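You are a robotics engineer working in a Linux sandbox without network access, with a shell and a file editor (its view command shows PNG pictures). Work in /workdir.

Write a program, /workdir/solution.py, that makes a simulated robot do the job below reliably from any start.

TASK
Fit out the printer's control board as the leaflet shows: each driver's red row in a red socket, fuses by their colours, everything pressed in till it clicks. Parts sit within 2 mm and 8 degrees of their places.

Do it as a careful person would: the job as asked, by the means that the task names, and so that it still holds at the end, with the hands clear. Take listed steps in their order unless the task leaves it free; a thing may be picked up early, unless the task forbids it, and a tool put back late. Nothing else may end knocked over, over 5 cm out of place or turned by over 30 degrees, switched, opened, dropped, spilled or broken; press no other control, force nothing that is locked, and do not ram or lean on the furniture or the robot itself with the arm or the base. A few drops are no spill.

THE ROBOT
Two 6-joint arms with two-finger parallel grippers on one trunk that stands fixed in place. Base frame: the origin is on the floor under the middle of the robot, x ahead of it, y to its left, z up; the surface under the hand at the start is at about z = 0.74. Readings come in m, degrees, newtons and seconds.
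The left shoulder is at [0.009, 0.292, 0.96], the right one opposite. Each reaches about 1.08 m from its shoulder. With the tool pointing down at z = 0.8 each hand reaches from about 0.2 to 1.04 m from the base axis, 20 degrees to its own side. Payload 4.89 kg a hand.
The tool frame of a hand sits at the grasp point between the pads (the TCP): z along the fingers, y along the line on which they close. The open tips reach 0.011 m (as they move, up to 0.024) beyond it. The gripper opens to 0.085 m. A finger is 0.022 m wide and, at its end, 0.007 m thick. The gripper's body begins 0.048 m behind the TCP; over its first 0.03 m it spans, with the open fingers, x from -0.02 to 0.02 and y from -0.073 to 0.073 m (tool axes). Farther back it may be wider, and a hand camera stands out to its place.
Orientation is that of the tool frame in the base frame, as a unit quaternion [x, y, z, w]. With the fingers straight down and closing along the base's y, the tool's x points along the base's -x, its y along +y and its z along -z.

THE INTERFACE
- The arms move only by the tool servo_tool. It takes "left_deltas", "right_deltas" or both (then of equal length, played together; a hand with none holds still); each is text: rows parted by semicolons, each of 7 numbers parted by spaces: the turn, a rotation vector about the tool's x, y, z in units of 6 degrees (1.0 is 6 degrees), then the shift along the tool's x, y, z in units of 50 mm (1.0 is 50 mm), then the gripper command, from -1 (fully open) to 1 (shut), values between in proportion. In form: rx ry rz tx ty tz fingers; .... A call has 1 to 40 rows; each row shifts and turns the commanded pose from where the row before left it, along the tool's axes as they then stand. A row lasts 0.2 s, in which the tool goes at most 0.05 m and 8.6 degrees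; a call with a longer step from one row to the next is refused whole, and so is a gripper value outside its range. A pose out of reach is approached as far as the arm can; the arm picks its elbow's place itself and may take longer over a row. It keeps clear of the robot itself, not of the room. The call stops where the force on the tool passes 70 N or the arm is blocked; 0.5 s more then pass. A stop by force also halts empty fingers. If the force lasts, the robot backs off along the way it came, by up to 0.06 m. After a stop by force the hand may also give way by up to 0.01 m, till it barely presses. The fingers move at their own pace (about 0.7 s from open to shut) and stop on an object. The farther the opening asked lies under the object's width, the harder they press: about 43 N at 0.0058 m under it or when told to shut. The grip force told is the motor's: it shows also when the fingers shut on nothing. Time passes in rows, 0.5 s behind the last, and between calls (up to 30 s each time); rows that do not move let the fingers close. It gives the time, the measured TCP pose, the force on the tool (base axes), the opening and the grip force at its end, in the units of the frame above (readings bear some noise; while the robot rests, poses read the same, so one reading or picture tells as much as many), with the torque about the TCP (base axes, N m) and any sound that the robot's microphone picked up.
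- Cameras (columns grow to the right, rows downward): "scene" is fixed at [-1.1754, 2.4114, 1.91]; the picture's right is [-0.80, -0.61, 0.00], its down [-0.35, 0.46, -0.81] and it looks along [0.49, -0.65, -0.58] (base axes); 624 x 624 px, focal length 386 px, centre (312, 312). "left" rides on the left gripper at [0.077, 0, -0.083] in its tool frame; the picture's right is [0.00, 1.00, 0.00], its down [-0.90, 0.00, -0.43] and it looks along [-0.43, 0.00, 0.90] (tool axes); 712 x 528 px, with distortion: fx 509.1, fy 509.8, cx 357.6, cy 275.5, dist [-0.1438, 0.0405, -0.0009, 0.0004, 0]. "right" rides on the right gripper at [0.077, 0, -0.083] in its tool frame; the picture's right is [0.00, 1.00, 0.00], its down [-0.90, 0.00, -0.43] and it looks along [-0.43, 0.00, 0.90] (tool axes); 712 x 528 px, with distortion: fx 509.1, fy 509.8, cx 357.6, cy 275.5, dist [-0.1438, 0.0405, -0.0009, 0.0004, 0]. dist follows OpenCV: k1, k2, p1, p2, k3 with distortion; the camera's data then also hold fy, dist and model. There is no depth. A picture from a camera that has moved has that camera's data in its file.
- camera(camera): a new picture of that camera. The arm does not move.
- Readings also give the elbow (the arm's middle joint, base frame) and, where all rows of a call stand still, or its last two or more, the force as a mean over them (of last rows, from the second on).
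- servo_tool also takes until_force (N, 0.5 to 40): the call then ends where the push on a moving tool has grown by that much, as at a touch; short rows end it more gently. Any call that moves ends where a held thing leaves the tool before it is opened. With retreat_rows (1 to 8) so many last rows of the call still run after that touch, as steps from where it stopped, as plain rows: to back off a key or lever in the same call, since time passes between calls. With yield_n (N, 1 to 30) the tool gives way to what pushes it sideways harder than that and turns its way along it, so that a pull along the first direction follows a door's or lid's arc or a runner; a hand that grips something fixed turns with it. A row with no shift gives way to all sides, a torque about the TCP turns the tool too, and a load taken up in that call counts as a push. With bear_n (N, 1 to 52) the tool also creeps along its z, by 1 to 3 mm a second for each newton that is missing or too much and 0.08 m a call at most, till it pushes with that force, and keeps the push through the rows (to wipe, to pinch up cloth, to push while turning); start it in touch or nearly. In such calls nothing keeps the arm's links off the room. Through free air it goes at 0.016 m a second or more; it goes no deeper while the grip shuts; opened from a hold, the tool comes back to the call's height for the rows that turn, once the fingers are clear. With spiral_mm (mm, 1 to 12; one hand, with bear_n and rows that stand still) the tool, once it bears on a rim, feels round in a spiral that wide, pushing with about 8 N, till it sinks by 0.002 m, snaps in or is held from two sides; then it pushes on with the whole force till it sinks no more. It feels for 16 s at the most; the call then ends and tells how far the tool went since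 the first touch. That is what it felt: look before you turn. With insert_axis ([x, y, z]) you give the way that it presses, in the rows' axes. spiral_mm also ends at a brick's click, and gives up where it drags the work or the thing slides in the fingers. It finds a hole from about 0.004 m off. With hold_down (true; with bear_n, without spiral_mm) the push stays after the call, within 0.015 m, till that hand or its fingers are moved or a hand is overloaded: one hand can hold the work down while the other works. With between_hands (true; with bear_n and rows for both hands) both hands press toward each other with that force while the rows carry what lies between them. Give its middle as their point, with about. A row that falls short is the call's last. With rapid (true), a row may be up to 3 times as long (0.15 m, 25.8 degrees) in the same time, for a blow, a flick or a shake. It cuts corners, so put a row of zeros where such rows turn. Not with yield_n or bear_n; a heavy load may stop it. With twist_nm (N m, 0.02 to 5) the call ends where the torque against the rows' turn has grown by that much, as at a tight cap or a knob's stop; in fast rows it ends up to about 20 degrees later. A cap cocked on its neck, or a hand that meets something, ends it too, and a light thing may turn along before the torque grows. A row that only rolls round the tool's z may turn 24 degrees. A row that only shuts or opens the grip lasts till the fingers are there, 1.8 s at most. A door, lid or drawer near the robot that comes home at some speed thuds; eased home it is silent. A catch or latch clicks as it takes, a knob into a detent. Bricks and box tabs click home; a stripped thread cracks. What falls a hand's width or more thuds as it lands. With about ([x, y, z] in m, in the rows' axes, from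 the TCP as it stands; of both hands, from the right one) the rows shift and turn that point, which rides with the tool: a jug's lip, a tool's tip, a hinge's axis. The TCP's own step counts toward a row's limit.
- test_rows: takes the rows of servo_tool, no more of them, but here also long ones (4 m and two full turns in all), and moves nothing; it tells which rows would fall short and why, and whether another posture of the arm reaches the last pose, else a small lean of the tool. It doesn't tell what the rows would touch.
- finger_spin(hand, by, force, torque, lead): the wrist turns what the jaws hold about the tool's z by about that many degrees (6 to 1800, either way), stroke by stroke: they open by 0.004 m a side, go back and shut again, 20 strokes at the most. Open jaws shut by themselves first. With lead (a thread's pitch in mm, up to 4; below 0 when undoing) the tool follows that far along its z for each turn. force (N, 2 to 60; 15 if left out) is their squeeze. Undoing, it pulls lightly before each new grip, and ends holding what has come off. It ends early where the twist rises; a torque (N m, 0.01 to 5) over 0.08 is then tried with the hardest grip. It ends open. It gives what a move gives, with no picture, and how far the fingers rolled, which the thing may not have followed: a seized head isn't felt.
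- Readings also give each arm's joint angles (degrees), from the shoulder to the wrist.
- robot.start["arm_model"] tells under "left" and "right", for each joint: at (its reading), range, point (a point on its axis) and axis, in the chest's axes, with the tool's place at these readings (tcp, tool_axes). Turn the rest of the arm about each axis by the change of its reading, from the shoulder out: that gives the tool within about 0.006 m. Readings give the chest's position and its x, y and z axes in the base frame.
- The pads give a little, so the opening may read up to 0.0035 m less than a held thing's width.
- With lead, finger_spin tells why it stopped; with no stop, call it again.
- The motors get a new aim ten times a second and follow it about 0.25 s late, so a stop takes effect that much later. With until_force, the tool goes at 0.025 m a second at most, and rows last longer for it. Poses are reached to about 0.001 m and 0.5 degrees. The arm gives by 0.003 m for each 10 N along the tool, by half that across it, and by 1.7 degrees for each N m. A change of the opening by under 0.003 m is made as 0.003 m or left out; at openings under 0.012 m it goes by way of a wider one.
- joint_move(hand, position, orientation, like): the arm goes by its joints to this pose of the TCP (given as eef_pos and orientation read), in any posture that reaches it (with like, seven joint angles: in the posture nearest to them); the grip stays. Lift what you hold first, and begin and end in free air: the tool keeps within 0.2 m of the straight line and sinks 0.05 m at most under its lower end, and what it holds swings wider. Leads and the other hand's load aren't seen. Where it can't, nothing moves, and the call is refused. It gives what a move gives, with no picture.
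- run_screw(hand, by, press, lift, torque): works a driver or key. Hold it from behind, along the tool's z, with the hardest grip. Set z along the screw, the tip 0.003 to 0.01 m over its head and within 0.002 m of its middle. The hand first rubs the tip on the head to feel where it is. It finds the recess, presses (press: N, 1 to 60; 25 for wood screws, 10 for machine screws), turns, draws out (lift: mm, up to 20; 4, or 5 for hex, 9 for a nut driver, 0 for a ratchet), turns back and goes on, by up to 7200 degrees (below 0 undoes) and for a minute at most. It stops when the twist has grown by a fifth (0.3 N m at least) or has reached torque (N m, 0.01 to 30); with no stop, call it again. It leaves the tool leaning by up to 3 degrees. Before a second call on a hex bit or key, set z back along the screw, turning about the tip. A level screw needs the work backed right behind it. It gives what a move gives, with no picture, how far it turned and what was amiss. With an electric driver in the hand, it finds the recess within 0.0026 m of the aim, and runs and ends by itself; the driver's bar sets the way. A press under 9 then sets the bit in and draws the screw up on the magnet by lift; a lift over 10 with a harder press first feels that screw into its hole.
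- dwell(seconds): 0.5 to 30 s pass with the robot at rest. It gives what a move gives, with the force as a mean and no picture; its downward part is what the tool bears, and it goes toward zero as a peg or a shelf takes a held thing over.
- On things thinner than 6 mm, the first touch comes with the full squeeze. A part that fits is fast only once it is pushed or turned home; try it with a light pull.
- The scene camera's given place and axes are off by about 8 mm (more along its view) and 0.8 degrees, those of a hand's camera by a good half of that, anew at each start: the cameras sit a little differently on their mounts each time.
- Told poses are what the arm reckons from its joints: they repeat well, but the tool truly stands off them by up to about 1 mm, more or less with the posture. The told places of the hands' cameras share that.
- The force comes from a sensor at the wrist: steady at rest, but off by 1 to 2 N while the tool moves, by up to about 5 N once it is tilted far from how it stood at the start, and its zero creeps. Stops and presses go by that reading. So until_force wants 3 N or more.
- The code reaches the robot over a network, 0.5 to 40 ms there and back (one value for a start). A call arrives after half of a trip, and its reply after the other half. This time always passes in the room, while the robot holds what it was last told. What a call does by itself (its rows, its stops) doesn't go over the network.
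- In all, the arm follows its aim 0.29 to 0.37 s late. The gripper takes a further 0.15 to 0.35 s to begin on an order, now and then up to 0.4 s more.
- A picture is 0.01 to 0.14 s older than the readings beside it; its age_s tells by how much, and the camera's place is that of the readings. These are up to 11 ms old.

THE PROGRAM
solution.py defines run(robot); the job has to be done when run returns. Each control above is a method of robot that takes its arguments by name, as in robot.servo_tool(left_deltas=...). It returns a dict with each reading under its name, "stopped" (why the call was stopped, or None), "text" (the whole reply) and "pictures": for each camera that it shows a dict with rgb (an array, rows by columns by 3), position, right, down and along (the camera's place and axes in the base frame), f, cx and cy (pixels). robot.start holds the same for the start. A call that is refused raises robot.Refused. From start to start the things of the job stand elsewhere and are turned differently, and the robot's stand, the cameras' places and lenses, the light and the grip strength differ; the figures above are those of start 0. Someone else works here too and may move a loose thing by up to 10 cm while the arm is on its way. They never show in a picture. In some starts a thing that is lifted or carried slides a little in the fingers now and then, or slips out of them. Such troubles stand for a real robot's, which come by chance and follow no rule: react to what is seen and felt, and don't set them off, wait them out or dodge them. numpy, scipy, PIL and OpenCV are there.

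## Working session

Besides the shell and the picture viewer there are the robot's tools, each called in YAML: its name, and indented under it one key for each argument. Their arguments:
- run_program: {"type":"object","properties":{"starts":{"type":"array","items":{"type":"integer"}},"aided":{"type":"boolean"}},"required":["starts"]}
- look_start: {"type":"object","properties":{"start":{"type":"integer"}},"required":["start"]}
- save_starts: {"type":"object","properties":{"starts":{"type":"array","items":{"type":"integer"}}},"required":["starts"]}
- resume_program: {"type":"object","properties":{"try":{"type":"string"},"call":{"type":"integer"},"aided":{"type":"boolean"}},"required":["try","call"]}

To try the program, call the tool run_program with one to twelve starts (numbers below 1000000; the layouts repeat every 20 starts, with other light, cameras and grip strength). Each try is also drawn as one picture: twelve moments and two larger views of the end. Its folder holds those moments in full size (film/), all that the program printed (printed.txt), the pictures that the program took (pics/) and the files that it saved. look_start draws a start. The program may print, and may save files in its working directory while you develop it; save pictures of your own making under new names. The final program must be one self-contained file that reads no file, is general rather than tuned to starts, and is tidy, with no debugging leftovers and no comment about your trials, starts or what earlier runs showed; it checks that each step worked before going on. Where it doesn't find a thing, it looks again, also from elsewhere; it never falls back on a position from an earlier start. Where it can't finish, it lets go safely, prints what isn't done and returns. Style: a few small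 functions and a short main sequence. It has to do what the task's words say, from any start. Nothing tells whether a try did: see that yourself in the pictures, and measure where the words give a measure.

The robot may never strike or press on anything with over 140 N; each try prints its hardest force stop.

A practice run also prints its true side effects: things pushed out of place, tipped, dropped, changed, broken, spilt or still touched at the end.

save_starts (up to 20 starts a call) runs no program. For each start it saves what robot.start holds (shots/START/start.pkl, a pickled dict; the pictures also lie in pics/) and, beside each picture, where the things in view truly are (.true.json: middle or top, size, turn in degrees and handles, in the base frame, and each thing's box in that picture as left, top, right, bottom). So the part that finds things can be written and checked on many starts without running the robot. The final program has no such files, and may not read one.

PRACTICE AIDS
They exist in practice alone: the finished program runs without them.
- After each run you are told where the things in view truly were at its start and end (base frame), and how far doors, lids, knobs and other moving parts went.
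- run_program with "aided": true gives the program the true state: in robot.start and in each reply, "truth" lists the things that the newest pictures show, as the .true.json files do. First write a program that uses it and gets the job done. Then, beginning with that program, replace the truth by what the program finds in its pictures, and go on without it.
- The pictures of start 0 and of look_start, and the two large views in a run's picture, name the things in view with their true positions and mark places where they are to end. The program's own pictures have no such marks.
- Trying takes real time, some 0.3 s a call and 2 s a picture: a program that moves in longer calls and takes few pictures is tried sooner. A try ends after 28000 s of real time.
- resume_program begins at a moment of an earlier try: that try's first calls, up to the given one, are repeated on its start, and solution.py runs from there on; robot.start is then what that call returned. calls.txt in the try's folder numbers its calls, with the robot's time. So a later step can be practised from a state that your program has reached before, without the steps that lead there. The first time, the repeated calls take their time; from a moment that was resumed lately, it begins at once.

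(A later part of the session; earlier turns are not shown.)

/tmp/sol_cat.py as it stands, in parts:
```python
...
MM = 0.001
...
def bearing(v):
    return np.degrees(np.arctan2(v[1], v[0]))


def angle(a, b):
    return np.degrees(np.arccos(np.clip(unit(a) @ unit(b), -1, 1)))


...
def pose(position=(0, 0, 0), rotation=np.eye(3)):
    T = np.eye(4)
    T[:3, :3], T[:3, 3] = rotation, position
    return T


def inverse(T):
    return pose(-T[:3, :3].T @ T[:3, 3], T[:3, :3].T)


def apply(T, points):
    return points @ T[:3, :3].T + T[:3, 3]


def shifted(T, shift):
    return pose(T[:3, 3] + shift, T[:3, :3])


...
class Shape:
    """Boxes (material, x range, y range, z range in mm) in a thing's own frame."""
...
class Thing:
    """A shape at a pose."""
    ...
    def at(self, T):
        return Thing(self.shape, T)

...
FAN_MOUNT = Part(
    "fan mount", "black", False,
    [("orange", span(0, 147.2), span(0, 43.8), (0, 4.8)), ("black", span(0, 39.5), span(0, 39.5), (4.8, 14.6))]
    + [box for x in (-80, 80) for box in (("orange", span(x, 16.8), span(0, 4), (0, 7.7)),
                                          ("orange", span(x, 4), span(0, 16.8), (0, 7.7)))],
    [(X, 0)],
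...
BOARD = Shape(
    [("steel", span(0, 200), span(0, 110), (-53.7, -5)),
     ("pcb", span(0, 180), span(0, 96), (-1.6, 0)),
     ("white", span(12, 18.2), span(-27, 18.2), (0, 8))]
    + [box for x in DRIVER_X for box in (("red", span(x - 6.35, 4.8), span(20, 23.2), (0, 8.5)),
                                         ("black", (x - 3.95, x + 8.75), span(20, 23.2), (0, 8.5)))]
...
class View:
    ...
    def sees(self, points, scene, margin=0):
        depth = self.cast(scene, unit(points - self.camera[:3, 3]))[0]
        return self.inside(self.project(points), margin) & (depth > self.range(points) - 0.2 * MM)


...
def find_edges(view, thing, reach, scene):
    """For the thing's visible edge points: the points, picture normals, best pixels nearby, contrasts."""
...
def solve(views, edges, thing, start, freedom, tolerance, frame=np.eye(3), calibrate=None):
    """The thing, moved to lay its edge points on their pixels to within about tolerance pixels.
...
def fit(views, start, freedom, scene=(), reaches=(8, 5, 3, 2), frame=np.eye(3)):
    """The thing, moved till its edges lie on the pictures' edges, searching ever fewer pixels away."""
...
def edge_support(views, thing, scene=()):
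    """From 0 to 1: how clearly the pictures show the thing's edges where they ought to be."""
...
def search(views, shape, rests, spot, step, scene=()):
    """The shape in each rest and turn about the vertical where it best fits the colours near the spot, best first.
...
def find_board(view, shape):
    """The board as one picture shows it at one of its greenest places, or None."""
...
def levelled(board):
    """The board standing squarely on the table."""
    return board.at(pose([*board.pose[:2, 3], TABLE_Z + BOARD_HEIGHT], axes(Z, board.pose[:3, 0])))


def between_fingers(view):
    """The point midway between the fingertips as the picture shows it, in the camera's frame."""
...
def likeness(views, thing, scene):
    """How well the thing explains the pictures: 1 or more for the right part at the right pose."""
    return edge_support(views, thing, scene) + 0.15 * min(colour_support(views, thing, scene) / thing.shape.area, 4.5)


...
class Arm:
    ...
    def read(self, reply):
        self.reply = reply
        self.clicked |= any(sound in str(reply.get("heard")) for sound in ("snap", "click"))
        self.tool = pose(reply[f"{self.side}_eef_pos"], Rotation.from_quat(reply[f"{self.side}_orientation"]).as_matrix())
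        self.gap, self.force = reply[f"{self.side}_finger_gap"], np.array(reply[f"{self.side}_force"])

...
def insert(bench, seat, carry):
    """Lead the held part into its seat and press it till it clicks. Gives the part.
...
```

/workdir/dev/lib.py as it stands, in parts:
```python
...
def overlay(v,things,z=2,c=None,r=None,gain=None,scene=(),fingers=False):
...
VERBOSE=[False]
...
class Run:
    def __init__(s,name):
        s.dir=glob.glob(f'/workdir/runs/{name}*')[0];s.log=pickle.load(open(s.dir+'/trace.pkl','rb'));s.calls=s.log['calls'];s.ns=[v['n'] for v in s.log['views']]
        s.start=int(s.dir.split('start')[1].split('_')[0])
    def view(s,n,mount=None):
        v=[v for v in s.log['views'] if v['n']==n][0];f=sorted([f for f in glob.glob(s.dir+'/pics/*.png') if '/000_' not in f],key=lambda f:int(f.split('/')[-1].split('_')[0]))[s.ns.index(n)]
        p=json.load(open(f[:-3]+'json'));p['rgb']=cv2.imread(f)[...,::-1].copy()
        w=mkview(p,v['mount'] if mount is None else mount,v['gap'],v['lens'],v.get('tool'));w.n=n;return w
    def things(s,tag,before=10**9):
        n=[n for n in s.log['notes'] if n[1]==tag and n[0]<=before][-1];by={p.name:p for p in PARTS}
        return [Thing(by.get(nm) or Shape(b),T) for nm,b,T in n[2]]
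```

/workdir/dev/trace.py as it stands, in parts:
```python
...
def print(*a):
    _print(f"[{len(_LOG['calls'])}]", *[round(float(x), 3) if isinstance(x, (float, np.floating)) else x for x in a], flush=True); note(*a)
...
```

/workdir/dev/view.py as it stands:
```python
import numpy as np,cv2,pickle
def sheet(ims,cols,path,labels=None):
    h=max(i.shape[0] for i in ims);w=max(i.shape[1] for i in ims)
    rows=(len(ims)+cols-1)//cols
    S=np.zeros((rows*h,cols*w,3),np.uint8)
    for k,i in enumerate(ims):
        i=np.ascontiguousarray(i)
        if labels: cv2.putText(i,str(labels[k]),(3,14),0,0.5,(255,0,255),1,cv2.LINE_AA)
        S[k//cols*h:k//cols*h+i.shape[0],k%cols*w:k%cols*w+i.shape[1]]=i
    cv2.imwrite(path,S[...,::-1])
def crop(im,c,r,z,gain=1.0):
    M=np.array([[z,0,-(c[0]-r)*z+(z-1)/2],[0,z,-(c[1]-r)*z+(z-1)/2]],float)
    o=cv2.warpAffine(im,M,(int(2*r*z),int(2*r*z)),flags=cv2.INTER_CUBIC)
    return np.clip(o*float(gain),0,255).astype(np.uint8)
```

```bash
cd /workdir && cat src/35_table.py; cat dev/trace.py
```

```text
# ---------------------------------------------------------------- the table

class Table:
    """The table top with the leaflet. Its frame lies on the front edge, with x pointing away from the robot."""
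    DEPTH, CELL, CLUTTER_HEIGHT = 0.52, 2 * MM, 0.065

    def __init__(self, views, board):
        centre, steps = np.r_[board.middle[:2], TABLE_Z], np.arange(-0.5, 0.5, 4 * MM)
        cells = plane(steps, steps)
        pale = np.sign(mosaic(views, centre + cells, [board], lambda view: view.bare - 0.5))
        edges = []
        for yaw in bearing(centre) + np.arange(-50, 50, 0.5):
            profile = np.histogram(cells @ heading(yaw), steps[steps < 0], weights=pale)[0]
            rise = np.correlate(profile, np.repeat([-1, 1], 4))
            edges.append((rise.max(), yaw, steps[rise.argmax() + 4]))
        _, self.yaw, offset = max(edges)
        self.pose = pose(centre + offset * heading(self.yaw), turn(Z, self.yaw))
        front = apply(inverse(self.pose), centre + cells[pale > 0])
        front = front[np.abs(front[:, 0] - 0.03) < 0.02]
        if len(front) < 100:
            raise Trouble("the table's edge is not to be seen")
        self.ends = np.percentile(front[:, 1], [0.5, 99.5])
        self.cells = apply(self.pose, plane(np.arange(0, self.DEPTH, self.CELL), np.arange(-0.5, 0.5, self.CELL)))
        self.free = np.ones(self.cells.shape[:2])
        self.leaflet = self.find_leaflet(views, board)

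    def stencil(self, image, stripes, yaws):
        """For each yaw, (score, pose) where all stripes(across, along in mm) match the cells' image, best first."""
        steps, guesses = np.arange(-115, 116) * self.CELL, []
        for yaw in yaws:
            across, along, _ = np.moveaxis(plane(steps, steps) @ turn(Z, yaw) / MM, -1, 0)
            matches = [cv2.filter2D(image, -1, stripe, borderType=cv2.BORDER_CONSTANT)
                       for stripe in stripes(across, along)]
            _, score, _, (column, row) = cv2.minMaxLoc(np.sqrt(np.maximum(matches, 0)).sum(0))
            guesses.append((score, pose(self.cells[row, column], turn(Z, self.yaw + yaw))))
        return sorted(guesses, key=lambda guess: -guess[0])

    def find_leaflet(self, views, board):
        """The leaflet's leaning face, known by the dark line at its foot. Unseen, it may be anywhere along the back."""
        def line(across, along):
            return [np.select([np.abs(along) < 210, np.abs(along) < 225], [1, -3])
                    * np.select([np.abs(across) < 2, (np.abs(across + 8) < 4) & (np.abs(along) < 210)], [1, -0.5])]

        dark = mosaic(views, self.cells, [board], lambda view: np.minimum(10 * darkness(view, 9), 1))
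        dark[:int(0.3 / self.CELL)] = 0
        (score, foot), width = self.stencil(dark, line, np.arange(-25, 25, 0.5))[0], 430
        note("leaflet", score, foot[:2, 3] * 1e3, bearing(foot[:3, 0]))  # DBG
        if score < 12:
            foot, width = self.pose @ pose(max(0.41, apply(inverse(self.pose), board.corners)[:, 0].max()) * X), 4000
        return Thing(Shape([("white", (0, 2), span(0, width), (0, 297))]), foot @ pose(rotation=turn(Y, 25)))

    def holds(self, point):
        depth, side, _ = apply(inverse(self.pose), point)
        return 0 < depth < self.DEPTH and abs(side) < 0.5

    def map_clutter(self, views, scene):
        """Note the large coloured patches that no known thing accounts for."""
        coloured = np.uint8(mosaic(views, self.cells, scene, lambda view: view.tint > 1) > 0.6)
        clutter = cv2.morphologyEx(coloured, cv2.MORPH_OPEN, np.ones((7, 7)))
        self.free = np.minimum(cv2.distanceTransform(1 - clutter, cv2.DIST_L2, 3) * self.CELL, 1)

    def overhang(self, points):
        """How far each point is out over the floor. Beyond its ends the table may have neighbours."""
        depth, side, _ = apply(inverse(self.pose), points).T
        return np.minimum(-depth, np.minimum(side - self.ends[0], self.ends[1] - side) - 0.015)

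    def clearance(self, points):
        """How far the points keep from the table, its neighbours and the leaflet."""
        from_top = np.maximum(points[:, 2] - TABLE_Z, self.overhang(points) - 5 * MM)
        return min(from_top.min(), -self.under_leaflet(points).max())

    def under_leaflet(self, points):
        """How far each point would have to rise to be clear of the leaflet."""
        behind, side, _ = apply(inverse(self.leaflet.pose), points).T
        return np.minimum(2.4 * (behind + 5 * MM), 4 * (self.leaflet.shape.size[1] / 2 + 5 * MM - np.abs(side)))

    def cell(self, points):
        """The rows and columns of the cells under the points."""
        depth, side, _ = apply(inverse(self.pose), points).T
        return tuple(np.clip(np.c_[depth, side + 0.5] // self.CELL, 0, np.array(self.free.shape) - 1).astype(int).T)

    def cluttered(self, points):
        return (self.free[self.cell(points[points[:, 2] < TABLE_Z + self.CLUTTER_HEIGHT])] < 0.012).any()

    @lru_cache(1)
    def relief(self, *scene):
        """For each cell, the top of the highest thing within 12 mm of it."""
        tops = np.float32(TABLE_Z + self.CLUTTER_HEIGHT * (self.free < 0.02))
        for box in np.concatenate([thing.corners for thing in scene]).reshape(-1, 8, 3):
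            outline = cv2.convexHull(np.int32(np.column_stack(self.cell(box)[::-1])))
            tops = np.maximum(tops, cv2.fillConvexPoly(np.zeros_like(tops), outline, box[:, 2].max()))
        return cv2.dilate(tops, cv2.getStructuringElement(cv2.MORPH_ELLIPSE, (13, 13)))


def plane(xs, ys):
    return np.stack(np.broadcast_arrays(xs[:, None], ys, 0.0), -1)


def mosaic(views, cells, scene, image):
    """The mean of image(view) at each cell over the views that see it, and 0 where none does."""
    seen = np.array([view.sees(cells.reshape(-1, 3), scene).reshape(cells.shape[:2]) for view in views])
    values = [sample(np.float32(image(view)), view.project(cells)) for view in views]
    return (seen * values).sum(0) / np.maximum(seen.sum(0), 1)


def darkness(view, size):
    """From 0 to 1: how much darker than their surroundings the picture's features of under that many pixels are."""
    grey = view.rgb.mean(2) + 1e-3
    return 1 - grey / cv2.morphologyEx(grey, cv2.MORPH_CLOSE, np.ones((size, size)))


def find_rack(views, table, scene):
    """The fuse rack, known by its three dark holders in a row, or None."""
    def holders(across, along):
        return [(np.abs(across) < 5) * np.select([np.abs(along - y) < 13, np.abs(along - y) < 26], [1.0, -1.0])
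                for y in RACK_Y]

    dark = mosaic(views, table.cells + 0.01 * Z, scene, lambda view: np.minimum(darkness(view, 25), 0.5))
    dark = dark * (table.free > 0.04)
    guesses = distinct([Thing(RACK, T) for _, T in table.stencil(dark, holders, range(0, 180, 3))], 5)
    racks = [fit(views, guess, (0.01, 0.01, 2, 2, 2, 0.01), scene, (4, 3, 2)) for guess in guesses]
    rack = max(racks, key=lambda rack: edge_support(views, rack, scene))
    note("rack", show(rack), np.array([edge_support(views, r, scene) for r in racks]))  # DBG
    return Thing(FLAT_RACK, rack.pose) if edge_support(views, rack, scene) > 0.19 else None


def likeness(views, thing, scene):
    """How well the thing explains the pictures: 1 or more for the right part at the right pose."""
    return edge_support(views, thing, scene) + 0.15 * min(colour_support(views, thing, scene) / thing.shape.area, 4.5)


def reversal(views, thing, scene):
    """How much better a keyed part fits the other way round. The two look so alike that each view may shift them."""
    def score(guess):
        return np.mean([likeness([view], fit([view], guess, (0.01, 0.01, 0.5, 1, 1, 0.01), scene, (6, 4, 3, 2)), scene)
                        for view in views])

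    return score(thing.reversed) - score(thing) if thing.shape.keyed else 0


def settle(views, guesses, freedom, scene, reaches=(8, 5, 3, 2)):
    """(likeness, thing) for the guess that fits the views best, or (0, None) if none fits."""
    things = [fit(views, guess, freedom, scene, reaches) for guess in guesses]
    found = [(likeness(views, thing, scene), thing) for thing in things if edge_support(views, thing, scene) > 0.42]
    score, best = max(found, key=lambda pair: pair[0], default=(0, None))
    return score, best.reversed if best and reversal(views, best, scene) > 0.03 else best


def resting(view, part, spot, scene):
    """Likely poses for a part that rests on the table near the spot."""
    rests = [shifted(rest, TABLE_Z * Z) for rest in part.rests]
    guesses = distinct(search([view], part, rests, spot, 4 if part is FAN_MOUNT else 15, scene), 8)
    return [guess for guess in guesses if colour_support([view], guess, scene) > 0.3 * part.area]


def askew(views, part, spot, scene):
    """(likeness, thing) for a part that lies near the spot at any height and in any attitude."""
    large, views = part is FAN_MOUNT, views[:1] + [view for view in views[1:] if view.inside(view.project(spot), 25)]
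    ups = [up for up in product(range(-2, 3), repeat=3) if max(np.abs(up)) == 2 and (up[2] == 2 or not large)]
    rests = [pose(spot - R @ part.middle, R) for R in (axes(up, np.array([0.3, 0.5, 0.8])).T for up in ups)]
    guesses, best = distinct(search(views, part, rests, spot, 4 if large else 15, scene), 12), (0, None)
    for nearer in (0, 10 * MM * unit(views[0].camera[:3, 3] - spot)):
        if best[0] < 0.8:
            moved = [guess.at(shifted(guess.pose, nearer)) for guess in guesses]
            found = settle(views, moved, (10, 10, 10, 3, 3, 3), scene, (16, 12) * large + (8, 5, 3, 2))
            best = max(best, found, key=lambda pair: pair[0])
    return best


def apart(point, things):
    return all(np.hypot(*(point - thing.middle)[:2]) > 0.013 for thing in things)


def find_parts(views, table, scene, wanted):
    """The wanted parts that the pictures show best, and others that they only hint at, likeliest first."""
    found, things, hints = [], [], []
    for part, view in product(PARTS, views):
        for spot in spots(view, part, TABLE_Z + 7 * MM) if part in wanted else ():
            new = apart(spot, [thing for score, thing in found if score > 1])
            if new and table.holds(spot) and view.sees(spot[None], scene, 12)[0]:
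                guesses = resting(view, part, spot, scene)
                found.append(settle([view], guesses, (1, 1, 10, 2, 2, 0.5), scene, (5, 3, 2)))
                found += [(likeness([view], guess, scene) - 2, guess) for guess in guesses[:1]]
    for score, thing in sorted(found, key=lambda pair: -pair[0]):
        if thing and apart(thing.middle, things + hints):
            lacking = sum(other.shape is thing.shape for other in things) < wanted.count(thing.shape)
            (things if lacking and score > 0 else hints).append(thing)
            note("part" if thing in things else "hint", score, show(thing))  # DBG
    return things, hints




# ---------------------------------------------------------------- development only
import pickle, time, traceback
np.set_printoptions(precision=2, suppress=True, linewidth=170)
_LOG = dict(calls=[], views=[], notes=[])
_print = print
def print(*a):
    _print(f"[{len(_LOG['calls'])}]", *[round(float(x), 3) if isinstance(x, (float, np.floating)) else x for x in a], flush=True); note(*a)
def note(*a):
    with open('notes.txt', 'a') as f: _print(f"[{len(_LOG['calls'])}]", *[round(float(x), 3) if isinstance(x, (float, np.floating)) else x for x in a], file=f)
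def show(th): return f"{getattr(th.shape,'name','thing')} {th.middle*1e3} tilt {angle(th.pose[:3,2],Z):.1f} xz {th.pose[2,0]:.2f} yz {th.pose[2,1]:.2f} yaw {bearing(th.pose[:3,2 if abs(th.pose[2,2])<.7 else 0]):.1f} low {th.corners[:,2].min()*1e3-740:.1f}"
def keep(tag, *things, **more):
    _LOG['notes'].append((len(_LOG['calls']), tag, [(getattr(t.shape, 'name', None), t.shape.boxes, t.pose) for t in things if t], more))
class _Robot:
    def __init__(self, robot): self._r = robot; self.start = robot.start; self.Refused = robot.Refused
    def __getattr__(self, name):
        def call(**k):
            r = getattr(self._r, name)(**k)
            _LOG['calls'].append((name, k, {a: b for a, b in r.items() if a != 'pictures'}))
            return r
        return call
_view = View.__init__
def _init(self, picture, tool, lens, mount, gap):
    _view(self, picture, tool, lens, mount, gap); self.n = len(_LOG['calls'])
    _LOG['views'].append(dict(n=self.n, mount=mount, lens=lens, gap=gap, tool=tool))
View.__init__ = _init
_run = run
def run(robot):
    t = time.process_time()
    try: _run(_Robot(robot))
    finally:
        _LOG['start'] = {a: b for a, b in robot.start.items() if a != 'pictures'}
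        pickle.dump(_LOG, open('trace.pkl', 'wb')); print('cpu', time.process_time() - t)
def checkpoint(bench, seat):
    import copy
    pack = lambda t: t and (getattr(t.shape, 'name', None), t.shape.boxes, t.pose)
    _LOG.setdefault('states', {})[len(_LOG['calls'])] = copy.deepcopy(dict(seat=SEATS.index(seat), board=pack(bench.board), rack=pack(bench.rack), loose=[pack(t) for t in bench.loose],
        table={k: pack(v) if k == 'leaflet' else v for k, v in vars(bench.table).items() if k != 'cells'}, arm={k: v for k, v in vars(bench.arm).items() if k not in ('robot', 'reply')}))
    note('== checkpoint', seat.part.name)
def restore(robot, S):
    by = {p.name: p for p in PARTS}; unpack = lambda t: t and Thing(by.get(t[0]) or Shape(t[1]), t[2])
    arm = Arm.__new__(Arm); vars(arm).update(S['arm']); arm.robot = robot; arm.clicked = False; arm.reply = robot and robot.start
    bench = Bench(arm, unpack(S['board']), SEATS[S['seat']:]); bench.rack = unpack(S['rack']); bench.loose = [unpack(t) for t in S['loose']]
    bench.table = Table.__new__(Table); vars(bench.table).update(S['table'])
    bench.table.leaflet = unpack(S['table']['leaflet']) if 'leaflet' in S['table'] else Thing(Shape([("white", (0, 2), span(0, 4000), (0, 297))]), bench.table.pose @ pose(0.41 * X, turn(Y, 25)))
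    return bench
```

```bash
cd /workdir && for d in runs/04[23]_*; do echo -n "$(basename $d): "; grep " raw " $d/notes.txt | awk '{printf "%s ", $NF}' | cut -c1-150; echo; done; cat dev/truth.py | head -30
```

```text
042_start52: 1.9 0.1 1.5 0.7 1.0 0.5 1.0 0.1 0.5 1.0 -0.3 0.9 0.8 1.4 0.1 0.7 1.1 0.4 0.4 0.1 0.9 0.5 1.0 0.5 0.6 

042_start53: 2.5 0.5 -0.0 3.6 -0.4 0.4 0.6 -0.3 -0.5 -0.6 -2.4 -0.4 -0.1 -0.3 -1.6 -0.3 -0.9 1.6 -1.0 1.7 2.8 0.0 1.2 -0.7 0.3 0.0 0.1 -2.1 0.2 0.2 

042_start54: -2.6 1.2 2.8 0.5 -1.4 1.1 -0.8 0.1 0.7 0.4 -0.5 0.2 0.2 0.6 0.6 0.7 1.1 0.5 0.4 0.2 0.8 0.7 0.8 -0.1 0.4 0.7 0.8 0.0 1.1 0.9 1.0 1.6 

042_start55: 8.1 0.6 7.2 -0.3 -1.5 0.4 1.1 0.8 -0.3 0.4 1.0 -0.7 -2.3 1.0 2.3 1.6 1.1 2.9 1.2 1.4 -0.4 1.5 1.2 -0.6 0.6 1.5 0.1 0.0 2.0 

042_start57: -0.5 -0.1 0.7 0.7 -0.4 0.5 0.0 1.0 0.7 0.6 1.6 0.0 1.4 0.9 1.2 0.8 1.2 0.2 0.6 0.2 1.0 0.7 0.8 0.8 0.2 0.8 

042_start59: 1.1 -0.1 -0.3 1.3 0.8 1.2 0.1 0.8 0.7 0.9 1.7 0.3 2.3 2.1 0.9 1.3 1.1 0.4 1.2 2.2 0.7 0.8 1.8 

042_start60: 1.0 1.2 -3.3 0.7 1.1 0.9 -3.9 -2.3 -0.8 1.6 0.8 -1.2 0.9 0.5 2.7 0.9 1.8 1.9 2.1 0.7 0.1 1.0 -0.4 0.6 0.8 0.5 0.9 1.6 0.4 

042_start62: 0.7 0.5 1.2 0.9 1.2 -0.7 0.7 0.4 0.8 0.5 0.2 1.2 0.8 1.1 1.3 1.4 0.4 0.5 0.8 0.7 1.2 1.7 0.8 1.7 

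042_start66: 3.4 0.2 -0.4 0.5 -0.5 0.9 0.9 0.3 2.0 0.1 1.1 0.9 0.5 -0.6 1.6 0.2 1.1 1.5 0.9 3.4 1.3 0.8 0.9 0.4 0.2 1.2 0.7 0.8 

042_start67: 1.4 1.5 -0.1 0.6 1.1 0.5 0.6 0.0 0.7 -1.0 1.1 1.1 1.9 1.8 2.0 1.2 1.9 0.7 0.8 1.3 0.5 1.4 0.4 1.0 1.4 

043_start54: 1.1 0.7 -0.1 1.0 1.2 0.5 0.7 1.3 0.4 1.1 0.6 0.7 0.9 0.5 0.9 1.3 0.5 0.9 1.0 1.0 1.3 0.6 1.5 

043_start56: 0.3 0.7 -1.6 1.0 -0.9 1.5 -0.1 0.5 0.8 0.7 0.8 0.5 -0.3 0.5 -1.3 1.7 -0.8 1.2 0.9 0.8 0.2 0.6 0.5 0.3 -0.3 0.2 -0.4 

043_start58: 0.3 0.5 1.0 0.6 0.4 0.2 0.1 0.1 0.7 0.5 1.9 0.2 0.6 1.1 1.2 0.8 1.1 3.4 1.1 3.7 1.1 1.2 0.3 0.0 0.5 0.1 0.3 0.8 0.4 1.3 1.2 

043_start61: 0.8 1.0 0.3 0.9 0.9 1.1 0.7 0.9 0.5 0.1 1.4 0.9 0.6 0.2 0.7 0.8 1.1 0.3 0.4 0.6 0.4 0.3 1.8 1.1 1.4 

043_start63: 0.7 -0.1 0.2 0.2 0.2 0.2 0.3 0.3 0.9 1.5 0.8 0.4 0.3 0.9 0.9 0.6 -0.1 0.8 0.2 0.6 0.3 0.1 -0.1 -0.4 0.9 1.8 1.1 0.9 

043_start64: 1.8 0.4 1.0 1.0 0.7 0.6 1.8 0.2 0.0 1.1 3.8 0.5 1.4 1.3 0.2 1.6 -0.0 0.9 0.7 0.7 1.0 1.3 1.6 

043_start65: 3.7 0.6 0.7 0.8 0.8 0.8 4.0 -0.6 1.1 0.7 1.2 1.6 1.4 2.0 1.3 0.9 -0.2 -0.1 0.4 -0.7 1.9 1.1 0.4 0.3 0.8 1.4 

043_start68: 0.8 0.2 -0.7 0.8 0.7 1.0 -0.1 -2.0 -0.3 1.1 0.5 0.7 0.7 1.0 0.7 0.7 0.6 2.0 0.5 2.0 4.4 0.3 0.4 0.2 0.1 1.3 -0.2 0.8 

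043_start69: 3.6 0.9 1.4 0.6 -0.6 -0.6 0.2 0.6 0.8 0.3 3.6 -0.1 0.8 0.9 1.9 0.8 1.2 4.2 1.4 1.4 0.8 2.2 1.2 1.4 0.1 1.8 2.0 0.6 1.2 

043_start74: 0.6 -0.8 9.3 -0.2 -5.3 -5.0 1.2 -1.5 1.6 -1.2 -3.0 -1.3 1.7 0.8 1.2 0.7 -1.2 -1.9 0.3 -1.1 

import json,glob
def truth(n):
    out=[]
    for cam in('scene','left','right'):
        for t in json.load(open(f'/workdir/shots/{n}/pics/000_{cam}.true.json'))['things']:
            if not any(o['name']==t['name'] and o['centre']==t['centre'] for o in out): out.append(t)
    return out
```

```bash
cd /workdir && grep -v -E "steer|press |sight held|refit|aligned|hint|part |leaflet|rack|board" runs/043_start74/notes.txt | cut -c1-170 | awk -F'[][]' '$2>=388'
```

```text
[388] has slid [2.49 0.02 0.  ] 0.351 [0.21 0.36 0.54 0.8 ]
[389] lower [-0.28 -0.19  0.2 ] [ 1.1  0.  -0.3] None
[394] lower [-0.1 -0.2  5.4] [ 1.2 -0.7  0.3] stopped in row 10 (left hand): the force on the tool changed by as much as was a
[394] rim [-0.44  5.31 -3.  ] [ 0.12  0.15 -0.26] [ 1.2 -0.7  0.3] 14.0 None [([0.729, 0.625, 0.813], -32.0, 0)]
[401] lower [0.4 0.2 3.4] [1.7 0.4 0.3] stopped in row 10 (left hand): the force on the tool changed by as much as was a
[401] touch [-0.    0.13 -4.88] [-0.01 -0.35 -0.17] [1.7 0.4 0.3] 14.0 None [([0.728, 0.619, 0.808], -32.0, 0)]
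[405] pressed [-0.04 -0.1  -6.08] [-0.04 -0.23 -0.28] [1.3 0.1 2.7] 14.0 None [([0.728, 0.619, 0.807], -32.0, 0)]
[417] confirm 0.957 [ 0.09 -0.03  0.17]
[417] == checkpoint driver
[423] raw 0.67 driver [732.96 679.33 744.32] tilt 101.9 xz 0.98 yz -0.00 yaw 50.7 low -3.0
[423] inspect 0.825 driver [731.18 676.43 745.81] tilt 101.5 xz 0.98 yz 0.03 yaw 50.8 low -1.9 [ -6.43 -10.1   -1.42]
[423] plan 31.636 20.84 0.0 0.0 driver [688.27 316.32 748.69] tilt 101.5 xz 0.98 yz 0.03 yaw 76.4 low 1.0
[425] lower [ 1.15 -0.4   0.99] [ 1.2 -0.4 -0.2] None
[427] closed 20.4 20.84 [ 1.  -0.1 -0.2] [ 1.35 -0.6   0.19] 44.0
[428] load [-0.1  0.1  0.3]
[432] lower [0.23 0.   0.32] [ 1.  -0.3 -0.2] None
[435] == checkpoint driver
[441] raw 0.672 driver [689.88 321.29 746.  ] tilt 102.0 xz 0.98 yz -0.00 yaw 78.9 low -1.3
[441] inspect 0.797 driver [690.47 324.57 745.34] tilt 102.7 xz 0.98 yz -0.01 yaw 78.7 low -2.1 [ 2.21  8.25 -3.36]
[441] driver: there is no way to take hold of it
[479] stray [717.54 657.13 805.45] 0 None
[479] stray [679.99 652.38 805.45] 0.397 driver [680.79 650.27 807.99] tilt 2.8 xz 0.02 yz 0.04 yaw -37.6 low 55.9
[479] stray [652.23 668.42 805.45] 0.334 driver [655.54 663.87 812.24] tilt 4.7 xz -0.07 yz 0.04 yaw -30.1 low 59.9
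[479] stray [704.79 637.29 805.45] 0.465 driver [703.8  635.78 802.15] tilt 177.3 xz -0.01 yz 0.05 yaw 149.3 low 50.3
[479] stray [729.85 622.67 805.45] 0.549 driver [727.18 622.09 799.96] tilt 176.3 xz -0.01 yz -0.06 yaw -29.5 low 48.0
[479] stray [698.71 626.33 805.45] 0 None
[479] stray [721.77 612.47 805.45] 0 None
[479] stray [715.51 576.86 805.45] 0 None
[479] stray [740.86 561.1  805.45] 0 None
[479] stray [710.81 568.42 805.45] 0.431 driver [711.59 566.1  784.96] tilt 114.3 xz -0.08 yz -0.91 yaw 150.8 low 33.5
[479] stray [736.21 553.17 805.45] 0 None
[479] stray [635.86 601.57 805.45] 0 None
[479] stray [700.62 562.62 805.45] 0 None
[479] == checkpoint driver
[479] offset [-112.25   -1.82    4.92] 4.824
[479] plan 3.533 14.0 4.767 0.008 driver [752.54 608.15 807.56] tilt 0.1 xz 0.00 yz 0.00 yaw -30.9 low 56.0
[481] lower [-0.15  0.82  0.2 ] [ 1.5  0.1 -0.8] None
[483] closed 14.0 14.0 [ 2.5  2.7 -0.1] [0.25 1.72 0.4 ] 44.0
[484] load [ 0.9 -1.6  8.7]
[488] driver: it does not come free
[525] == checkpoint driver
[531] raw 0.664 driver [688.83 320.11 749.08] tilt 102.1 xz 0.98 yz 0.00 yaw 79.2 low 1.7
[531] inspect 0.865 driver [686.81 317.56 746.06] tilt 103.2 xz 0.97 yz 0.02 yaw 78.8 low -1.6 [-3.61 -1.98 -1.22]
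[531] driver: there is no way to take hold of it
[568] == checkpoint driver
[574] raw 0.644 driver [688.66 320.28 748.15] tilt 102.1 xz 0.98 yz 0.00 yaw 79.5 low 0.8
[574] inspect 0.853 driver [686.34 317.66 744.93] tilt 103.0 xz 0.97 yz 0.02 yaw 79.0 low -2.7 [-6.83 -4.99 -2.48]
[574] driver: there is no way to take hold of it
[617] == checkpoint driver
[623] raw 0.65 driver [688.61 320.21 748.55] tilt 102.1 xz 0.98 yz 0.00 yaw 79.1 low 1.2
[623] inspect 0.845 driver [686.22 317.74 745.17] tilt 103.2 xz 0.97 yz 0.01 yaw 79.0 low -2.4 [-8.76 -5.36 -2.15]
[623] driver: there is no way to take hold of it
[666] == checkpoint driver
[672] raw 0.656 driver [688.52 320.35 748.02] tilt 102.0 xz 0.98 yz 0.00 yaw 79.0 low 0.7
[672] inspect 0.846 driver [688.16 317.29 748.76] tilt 102.9 xz 0.97 yz 0.04 yaw 78.6 low 1.1 [-1.62 -2.12  1.54]
[672] plan 34.044 20.3 20.121 20.121 driver [653.16 346.07 748.71] tilt 102.9 xz 0.97 yz 0.04 yaw 103.8 low 1.0
[674] lower [0.18 1.09 1.19] [ 1.   0.3 -0.9] None
[676] closed 18.3 20.3 [0.8 0.3 0.1] [0.18 0.99 1.49] 43.6
[677] load [0.3 0.2 0.8]
[680] lower [ 0.42 -0.51  2.96] [ 1.3  0.4 -0.5] stopped in row 11 (left hand): the force on the tool changed by as much as was a
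[683] == checkpoint driver
[689] inspect 0.852 driver [652.28 345.33 744.32] tilt 101.9 xz 0.98 yz 0.01 yaw 104.0 low -3.1 [-0.88 -0.74 -4.39]
[689] driver: there is no way to take hold of it
[726] == checkpoint driver
[732] inspect 0.805 driver [647.93 348.09 740.66] tilt 102.5 xz 0.98 yz 0.01 yaw 104.2 low -6.8 [-3.25  3.74 -6.64]
[732] plan 34.944 20.3 20.007 20.007 driver [678.63 331.7  748.44] tilt 102.5 xz 0.98 yz 0.01 yaw 129.4 low 1.0
[734] lower [ 1.13 -0.47 -0.75] [ 0.9  0.6 -1.4] None
[736] closed 20.4 20.3 [ 0.9  0.7 -1.1] [ 1.13 -0.47 -0.75] 43.7
[737] load [0.1 0.1 0. ]
[740] lower [ 1.53  0.43 -0.47] [ 1.1  0.1 -1.5] None
[743] == checkpoint driver
[749] raw 0.69 driver [683.5  328.73 746.16] tilt 102.0 xz 0.98 yz -0.00 yaw 130.4 low -1.2
[749] inspect 0.821 driver [686.   326.64 748.04] tilt 101.9 xz 0.98 yz 0.04 yaw 130.4 low 0.3 [ 7.36 -5.06 -0.4 ]
[749] plan 23.153 20.3 2.211 0.0 driver [678.63 331.7  747.33] tilt 102.0 xz 0.98 yz 0.00 yaw -154.8 low 0.0
[751] lower [ 0.75 -0.27 -1.06] [ 0.9  0.  -0.3] None
[753] closed 20.4 20.3 [ 0.9 -0.3 -0.1] [ 0.75 -0.27 -0.96] 43.7
[754] load [-0.6  0.2  0.6]
[757] lower [0.79 0.41 3.61] [ 1.  -0.4  0.3] stopped in row 22 (left hand): the force on the tool changed by as much as was a
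[760] == checkpoint driver
[766] raw 0.69 driver [676.32 329.99 745.39] tilt 102.2 xz 0.98 yz 0.00 yaw -152.7 low -1.9
[766] inspect 0.888 driver [679.51 331.48 745.88] tilt 101.9 xz 0.98 yz -0.00 yaw -153.0 low -1.5 [ 0.87 -0.22 -1.45]
[766] driver: there is no way to take hold of it
[804] == checkpoint driver
[810] raw 0.675 driver [675.2  329.8  747.59] tilt 102.1 xz 0.98 yz -0.00 yaw -152.9 low 0.3
[810] inspect 0.808 driver [677.16 325.77 756.24] tilt 99.9 xz 0.98 yz -0.01 yaw -152.7 low 8.7 [-3.31 -9.03  9.  ]
[810] plan 10.893 20.3 78.913 21.0 driver [687.89 315.62 751.5 ] tilt 0.0 xz 0.00 yz 0.00 yaw 25.6 low 0.0
[812] lower [0.06 0.45 4.58] [ 0.6  0.2 -0.8] stopped in row 27 (left hand): the force on the tool changed by as much as was a
[812] driver: the fingers met something above it
[850] == checkpoint driver
[856] raw 0.638 driver [675.4  329.8  746.24] tilt 102.1 xz 0.98 yz -0.00 yaw -154.2 low -1.1
[856] inspect 0.785 driver [677.32 325.   757.9 ] tilt 99.7 xz 0.99 yz -0.01 yaw -154.0 low 10.4 [ 0.45 -3.83 10.49]
[856] plan 11.031 20.3 21.677 78.0 driver [700.89 291.65 751.5 ] tilt 0.0 xz 0.00 yz 0.00 yaw -154.4 low 0.0
[858] lower [0.66 0.11 0.35] [0.6 0.3 0. ] None
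[860] closed 0.0 20.3 [ 0.6 -0.2  0.2] [0.66 0.11 0.35] 35.3
[860] driver: it is not in the fingers
[861] Stopped: the driver could not be fitted. Not fitted: driver, red fuse, blue fuse, yellow fuse, relay, plug, plug, fan mount.
[861] cpu 1463.993
```

```bash
cd /workdir && cat > /tmp/cal74.py <<'E'
exec(open('/workdir/dev/lib.py').read())
R=Run('043_start74'); print(R.ns[:40])
VERBOSE[0]=True
mount=np.zeros(6)
for n in (13,16,21,25,29,32,35):
    v=R.view(n,mount); c=v.camera; print(n,c[:3,3]*1e3,'tilt',round(angle(c[:3,2],-Z)),'az',round(bearing(c[:3,2])),'right',round(bearing(c[:3,0])), R.calls[n-2][2]['left_joint angles'])
for n in (12,15,20,24,28,31,34,37,52):
    print(n,[(t['centre'],t['yaw']) for t in R.calls[n][2].get('truth',[]) if 'unit' in t['name']])
ims=[cv2.resize(R.view(n,mount).raw,None,fx=.5,fy=.5,interpolation=cv2.INTER_AREA) for n in (25,29,32,35)]
cv2.imwrite('/workdir/v/cal74.png',np.vstack([np.hstack(ims[:2]),np.hstack(ims[2:])])[...,::-1])
E
python3 /tmp/cal74.py
```

```text
[3, 7, 10, 13, 16, 21, 25, 29, 32, 35, 38, 41, 44, 47, 50, 53, 56, 59, 62, 65, 68, 83, 86, 95, 98, 104, 120, 123, 126, 129, 132, 147, 150, 160, 163, 168, 187, 190, 193, 196]
13 [ 719.28  549.15 1040.31] tilt 6 az -48 right 45 [-13.3, 38.3, 0.0, 68.2, 95.7, 106.7, -56.9]
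16 [ 627.21  462.28 1004.78] tilt 24 az 44 right -45 [-7.2, 27.7, 0.0, 127.9, 199.0, 117.9, -153.4]
21 [ 606.11  618.96 1004.77] tilt 25 az -30 right -120 [-51.5, 21.2, 0.0, 125.0, 156.3, 40.8, 103.1]
25 [ 701.26  665.06 1036.54] tilt 15 az -135 right -45 [-29.9, 19.5, 0.0, 100.9, 130.0, 92.5, -165.0]
29 [843.62 575.98 982.36] tilt 45 az 165 right -105 [-21.7, 43.4, 0.0, 58.9, 86.2, 101.8, 144.7]
32 [ 690.02  622.06 1041.24] tilt 5 az 130 right -135 [-41.0, 21.8, 0.0, 97.9, 121.5, 70.0, 94.4]
35 [ 662.44  742.65 1005.42] tilt 24 az -74 right -165 [-51.6, 43.2, 0.0, 71.5, 79.6, 52.0, 41.0]
12 [([0.717, 0.554, 0.786], -42.0)]
15 [([0.717, 0.554, 0.786], -42.0)]
20 [([0.694, 0.618, 0.786], -33.0)]
24 [([0.694, 0.618, 0.786], -33.0)]
28 [([0.694, 0.618, 0.786], -33.0)]
31 [([0.694, 0.618, 0.786], -33.0)]
34 [([0.694, 0.618, 0.786], -33.0)]
37 [([0.694, 0.618, 0.786], -33.0)]
52 [([0.694, 0.618, 0.786], -33.0)]
```

View /workdir/v/cal74.png

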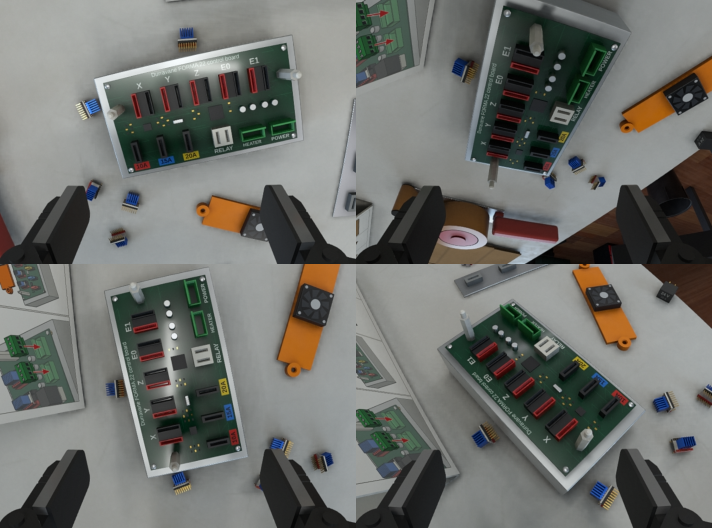

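```bash
cd /workdir && cat > /tmp/cal74.py <<'E'
exec(open('/workdir/dev/lib.py').read())
R=Run('043_start74')
mount=np.zeros(6)
S=[(v,find_board(v,BOARD)) for v in (R.view(n,mount) for n in (25,29,32,35))]
views=[v for v,_ in S]
for v,b in S: print(b.middle*1e3,bearing(b.pose[:3,0]),angle(b.pose[:3,2],Z),edge_support([v],b))
start=board=levelled(S[-1][1])
edges,freedom=[find_edges(view,seen,2,()) for view,seen in S],(0.05,0.05,3,5,5,0.01)
def rep(t): print(t,board.middle*1e3,round(bearing(board.pose[:3,0]),2),np.degrees(mount[:3]),mount[3:]*1e3,np.array([edge_support([v],board) for v in views]))
for tol in (20,4,1):
    board=solve(views,edges,board,start,freedom,tol,calibrate=list); rep(tol)
mids=[between_fingers(v) for v in views]
middle=np.median(mids,axis=0); print(np.array(mids)*1e3, apply(inverse(views[0].tool)@views[0].camera,middle)*1e3)
board=solve(views,edges,board,start,freedom,0.5,calibrate=lambda:[apply(inverse(views[0].tool)@views[0].camera,middle)[1]/(0.01*MM)]); rep('fingers')
ims=[]
for v in views[:2]: ims.append(overlay(v,[],1,fingers=True))
cv2.imwrite('/workdir/v/cal74.png',np.vstack([im[330:] for im in ims])[...,::-1])
E
python3 /tmp/cal74.py
```

```text
[690.   618.82 782.35] -32.52026565293833 0.3914543323856163 0.616473347865804
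[691.37 622.2  783.31] -32.71275639481242 0.2924400502142538 0.6145508959152564
[695.39 621.79 781.82] -32.364250852968915 0.37582541422110904 0.6043264243497586
[696.87 619.06 781.22] -32.32432847380988 0.22661757642466965 0.6531084247216208
20 [694.22 618.66 786.35] -32.31 [ 0.23  0.33 -0.09] [ 1.43 -0.27 -4.02] [0.51 0.45 0.55 0.51]
4 [694.21 618.77 786.35] -31.81 [ 0.34  0.5  -0.62] [ 0.84  0.36 -4.36] [0.55 0.46 0.56 0.51]
1 [694.18 618.8  786.34] -31.32 [ 0.23  0.8  -1.06] [-0.22 -0.07 -4.3 ] [0.59 0.48 0.57 0.49]
[[ -2.17  32.99 111.65]
 [ -2.23  35.75 112.85]
 [ -2.15  32.97 111.53]
 [ -2.19  33.05 111.53]] [ 1.43 -0.34 -0.2 ]
fingers [694.16 618.82 786.34] -30.98 [ 0.16  0.81 -1.39] [-0.1  -0.34 -4.26] [0.6  0.47 0.58 0.48]
```

```bash
cd /workdir && cat > /tmp/t.py <<'E'
exec(open('/workdir/dev/lib.py').read())
R=Run('043_start74')
for t in R.calls[37][2].get('truth',[])[:5]: print(t)
E
python3 /tmp/t.py; cat src/10_geom.py | sed -n 1,110p
```

```text
{'name': 'control unit', 'centre': [0.694, 0.618, 0.786], 'size': [0.2, 0.11, 0.093], 'yaw': -33.0, 'tilt': 0, 'foot_top_z': [0.74, 0.833]}
{'name': 'stepper driver', 'centre': [0.544, 0.59, 0.747], 'size': [0.015, 0.02, 0.023], 'yaw': 27.0, 'tilt': 102, 'foot_top_z': [0.737, 0.757]}
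{'name': 'stepper driver', 'centre': [0.488, 0.564, 0.747], 'size': [0.015, 0.02, 0.023], 'yaw': -114.0, 'tilt': 102, 'foot_top_z': [0.737, 0.757]}
{'name': 'stepper driver', 'centre': [0.522, 0.637, 0.751], 'size': [0.015, 0.02, 0.023], 'yaw': -71.0, 'tilt': 0, 'foot_top_z': [0.74, 0.763]}
{'name': 'stepper driver', 'centre': [0.6, 0.707, 0.747], 'size': [0.015, 0.02, 0.023], 'yaw': -23.0, 'tilt': 102, 'foot_top_z': [0.737, 0.757]}
# ---------------------------------------------------------------- geometry

def unit(v):
    return np.asarray(v, float) / np.linalg.norm(v, axis=-1, keepdims=True)


def turn(axis, degrees):
    return Rotation.from_rotvec(unit(axis) * np.radians(degrees)).as_matrix()


def heading(degrees):
    return np.array([np.cos(np.radians(degrees)), np.sin(np.radians(degrees)), 0.0])


def bearing(v):
    return np.degrees(np.arctan2(v[1], v[0]))


def angle(a, b):
    return np.degrees(np.arccos(np.clip(unit(a) @ unit(b), -1, 1)))


def axes(z, x):
    """The rotation with this z axis whose x axis is nearest to x."""
    z = unit(z)
    x = unit(x - z * (x @ z))
    return np.c_[x, np.cross(z, x), z]


def pose(position=(0, 0, 0), rotation=np.eye(3)):
    T = np.eye(4)
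    T[:3, :3], T[:3, 3] = rotation, position
    return T


def inverse(T):
    return pose(-T[:3, :3].T @ T[:3, 3], T[:3, :3].T)


def apply(T, points):
    return points @ T[:3, :3].T + T[:3, 3]


def shifted(T, shift):
    return pose(T[:3, 3] + shift, T[:3, :3])


def nudged(T, step, pivot):
    """T turned by the rotation vector step[:3] about the pivot and shifted by step[3:]."""
    R = Rotation.from_rotvec(step[:3]).as_matrix()
    return pose(pivot + step[3:] - R @ pivot, R) @ T


def step_to(A, B, pivot):
    """The step that nudges B to A."""
    change = A @ inverse(B)
    return np.r_[Rotation.from_matrix(change[:3, :3]).as_rotvec(), apply(change, pivot) - pivot]


def distance(A, B):
    return np.linalg.norm(A[:3, 3] - B[:3, 3])


def swivel(A, B):
    """The angle between the orientations of two poses."""
    return np.degrees(np.arccos(np.clip((np.sum(A[:3, :3] * B[:3, :3]) - 1) / 2, -1, 1)))


def span(middle, size):
    return middle - size / 2, middle + size / 2


class Shape:
    """Boxes (material, x range, y range, z range in mm) in a thing's own frame."""

    def __init__(self, boxes):
        self.boxes = list(boxes)
        self.material = np.array([list(MATERIALS).index(box[0]) for box in self.boxes])
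        ranges = np.sort([box[1:] for box in self.boxes], axis=2) * MM
        self.low, self.high = ranges[..., 0], ranges[..., 1]
        self.corners = np.array([corner for box in ranges for corner in product(*box)])
        self.middle = (self.low.min(0) + self.high.max(0)) / 2
        self.size = self.high.max(0) - self.low.min(0)
        self.radius = np.linalg.norm(self.corners - self.middle, axis=1).max()
        self.area = self.size.prod() / self.size.min() / MM ** 2

    @cached_property
    def outline(self):
        """Points along all box edges, and their directions."""
        points, directions = [], []
        for (low, high), axis in product(zip(self.low, self.high), range(3)):
            count = int((high[axis] - low[axis]) / max(self.radius / 50, 0.7 * MM))
            steps = list(zip(low, high))
            steps[axis] = np.linspace(low[axis], high[axis], count + 2)[1:-1]
            points += product(*steps)
            directions += [np.eye(3)[axis]] * 4 * count
        return np.array(points), np.array(directions)

    @cached_property
    def cloud(self):
        """Points throughout the boxes, at most 15 mm apart."""
        return np.array([point for ends in zip(self.low, self.high)
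                         for point in product(*(np.linspace(a, b, 2 + int((b - a) / 0.015)) for a, b in zip(*ends)))])


@dataclass(eq=False)
class Thing:
    """A shape at a pose."""
    shape: Shape
    pose: np.ndarray
```

```bash
cd /workdir && cat > dev/calcache.py <<'E'
exec(open('/workdir/dev/lib.py').read())
import re,os
out={}
for d in sorted(glob.glob('/workdir/runs/0[34][0-9]_*')):
    name=os.path.basename(d)
    if name[:3] not in sys.argv[2].split(','): continue
    if not os.path.exists(d+'/trace.pkl'): continue
    txt=open(d+'/notes.txt').read()
    m=re.search(r'\[(\d+)\] calibrated',txt)
    if not m: continue
    R=Run(name); nc=int(m.group(1)); used=R.log['views'][R.ns.index(nc)]['mount'].copy()
    mount=np.zeros(6); S=[]
    for n in [n for n in R.ns if n<=nc][::-1]:
        v=R.view(n,mount); b=find_board(v,BOARD)
        if b and len(S)<4: S.insert(0,(v,b))
        if len(S)==4: break
    rec=dict(used=used,lens=inverse(S[0][0].tool)@S[0][0].told,tools=[v.tool for v,_ in S])
    rec['seen']=[inverse(v.camera)@b.pose for v,b in S]
    rec['free']=[inverse(v.camera)@fit([v],b,(2,2,2,3,3,3),reaches=(3,2,2)).pose for v,b in S]
    fingers=[]
    for v,_ in S:
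        tips,bare=Thing(Shape(v.fingers.shape.boxes[::4]),v.tool),copy(v)
        bare.fingers=tips.at(shifted(v.tool,Z))
        seen=fit([bare],tips,(0.1,0.1,2,3,4,3),reaches=(14,10,6,3,2),frame=v.tool[:3,:3])
        fingers.append((inverse(v.camera)@seen.pose,tips.shape.middle,edge_support([bare],seen)))
    rec['fingers']=fingers
    tr=lambda n:[t for k in (n-1,n) for t in R.calls[k][2].get('truth',[])]
    rec['unit']=[t for t in tr(nc-1) if 'unit' in t['name']][-1]
    ns=[n for n in R.ns if n>nc][:6]; things=R.things('scene',ns[-1]); obs=[]
    for n in ns:
        v=R.view(n,used); T=tr(n-1)
        for th in things:
            if not isinstance(th.shape,Part) or th.shape is FAN_MOUNT or not v.sees(th.middle[None],things[:1],25)[0]: continue
            t=min(T,key=lambda t:np.linalg.norm(np.array(t['centre'])-th.middle))
            if np.linalg.norm(np.array(t['centre'])-th.middle)>0.012: continue
            g=th.at(shifted(th.pose,np.array(t['centre'])-th.middle))
            fs=[fit([v],x,(1,1,5,3,3,0.3),things[:1],(8,5,3,2)) for x in (th,g)]
            f=max(fs,key=lambda f:likeness([v],f,things[:1]))
            if likeness([v],f,things[:1])>0.9: obs.append((v.tool,apply(inverse(v.camera),f.middle),np.array(t['centre']),th.shape.name))
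    rec['obs']=obs; out[name]=rec; print(name,len(obs),flush=True)
pickle.dump(out,open(f'/workdir/dev/calcache{sys.argv[1]}.pkl','wb'))
E
(OMP_NUM_THREADS=1 timeout 560 python3 dev/calcache.py a 039,040,035 > /tmp/a.txt 2>&1 &) ; OMP_NUM_THREADS=1 timeout 560 python3 dev/calcache.py b 042,043 > /tmp/b.txt 2>&1; sleep 5; tail -3 /tmp/a.txt /tmp/b.txt
```

```text
tail: option used in invalid context -- 3
```

```bash
cd /workdir && cat /tmp/a.txt /tmp/b.txt | tr '\n' ';'; ls -la dev/calcache*
```

```text
035_start13 17;035_start15 21;035_start16 22;039_start20 18;039_start22 22;039_start27 18;039_start29 25;039_start36 21;039_start38 22;040_start41 19;040_start43 21;040_start44 24;040_start45 21;040_start46 21;040_start48 21;040_start50 15;040_start51 23;042_start52 19;042_start53 19;042_start54 20;042_start55 20;042_start57 19;042_start59 18;042_start60 21;042_start62 20;042_start66 21;042_start67 23;043_start54 23;043_start56 21;043_start58 24;043_start61 19;043_start63 19;043_start64 19;043_start65 23;043_start68 19;043_start69 22;043_start74 21;-rw-r--r-- 1 agent agent   2334 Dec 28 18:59 dev/calcache.py
-rw-r--r-- 1 agent agent 115319 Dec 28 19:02 dev/calcachea.pkl
-rw-r--r-- 1 agent agent 135418 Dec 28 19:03 dev/calcacheb.pkl
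```

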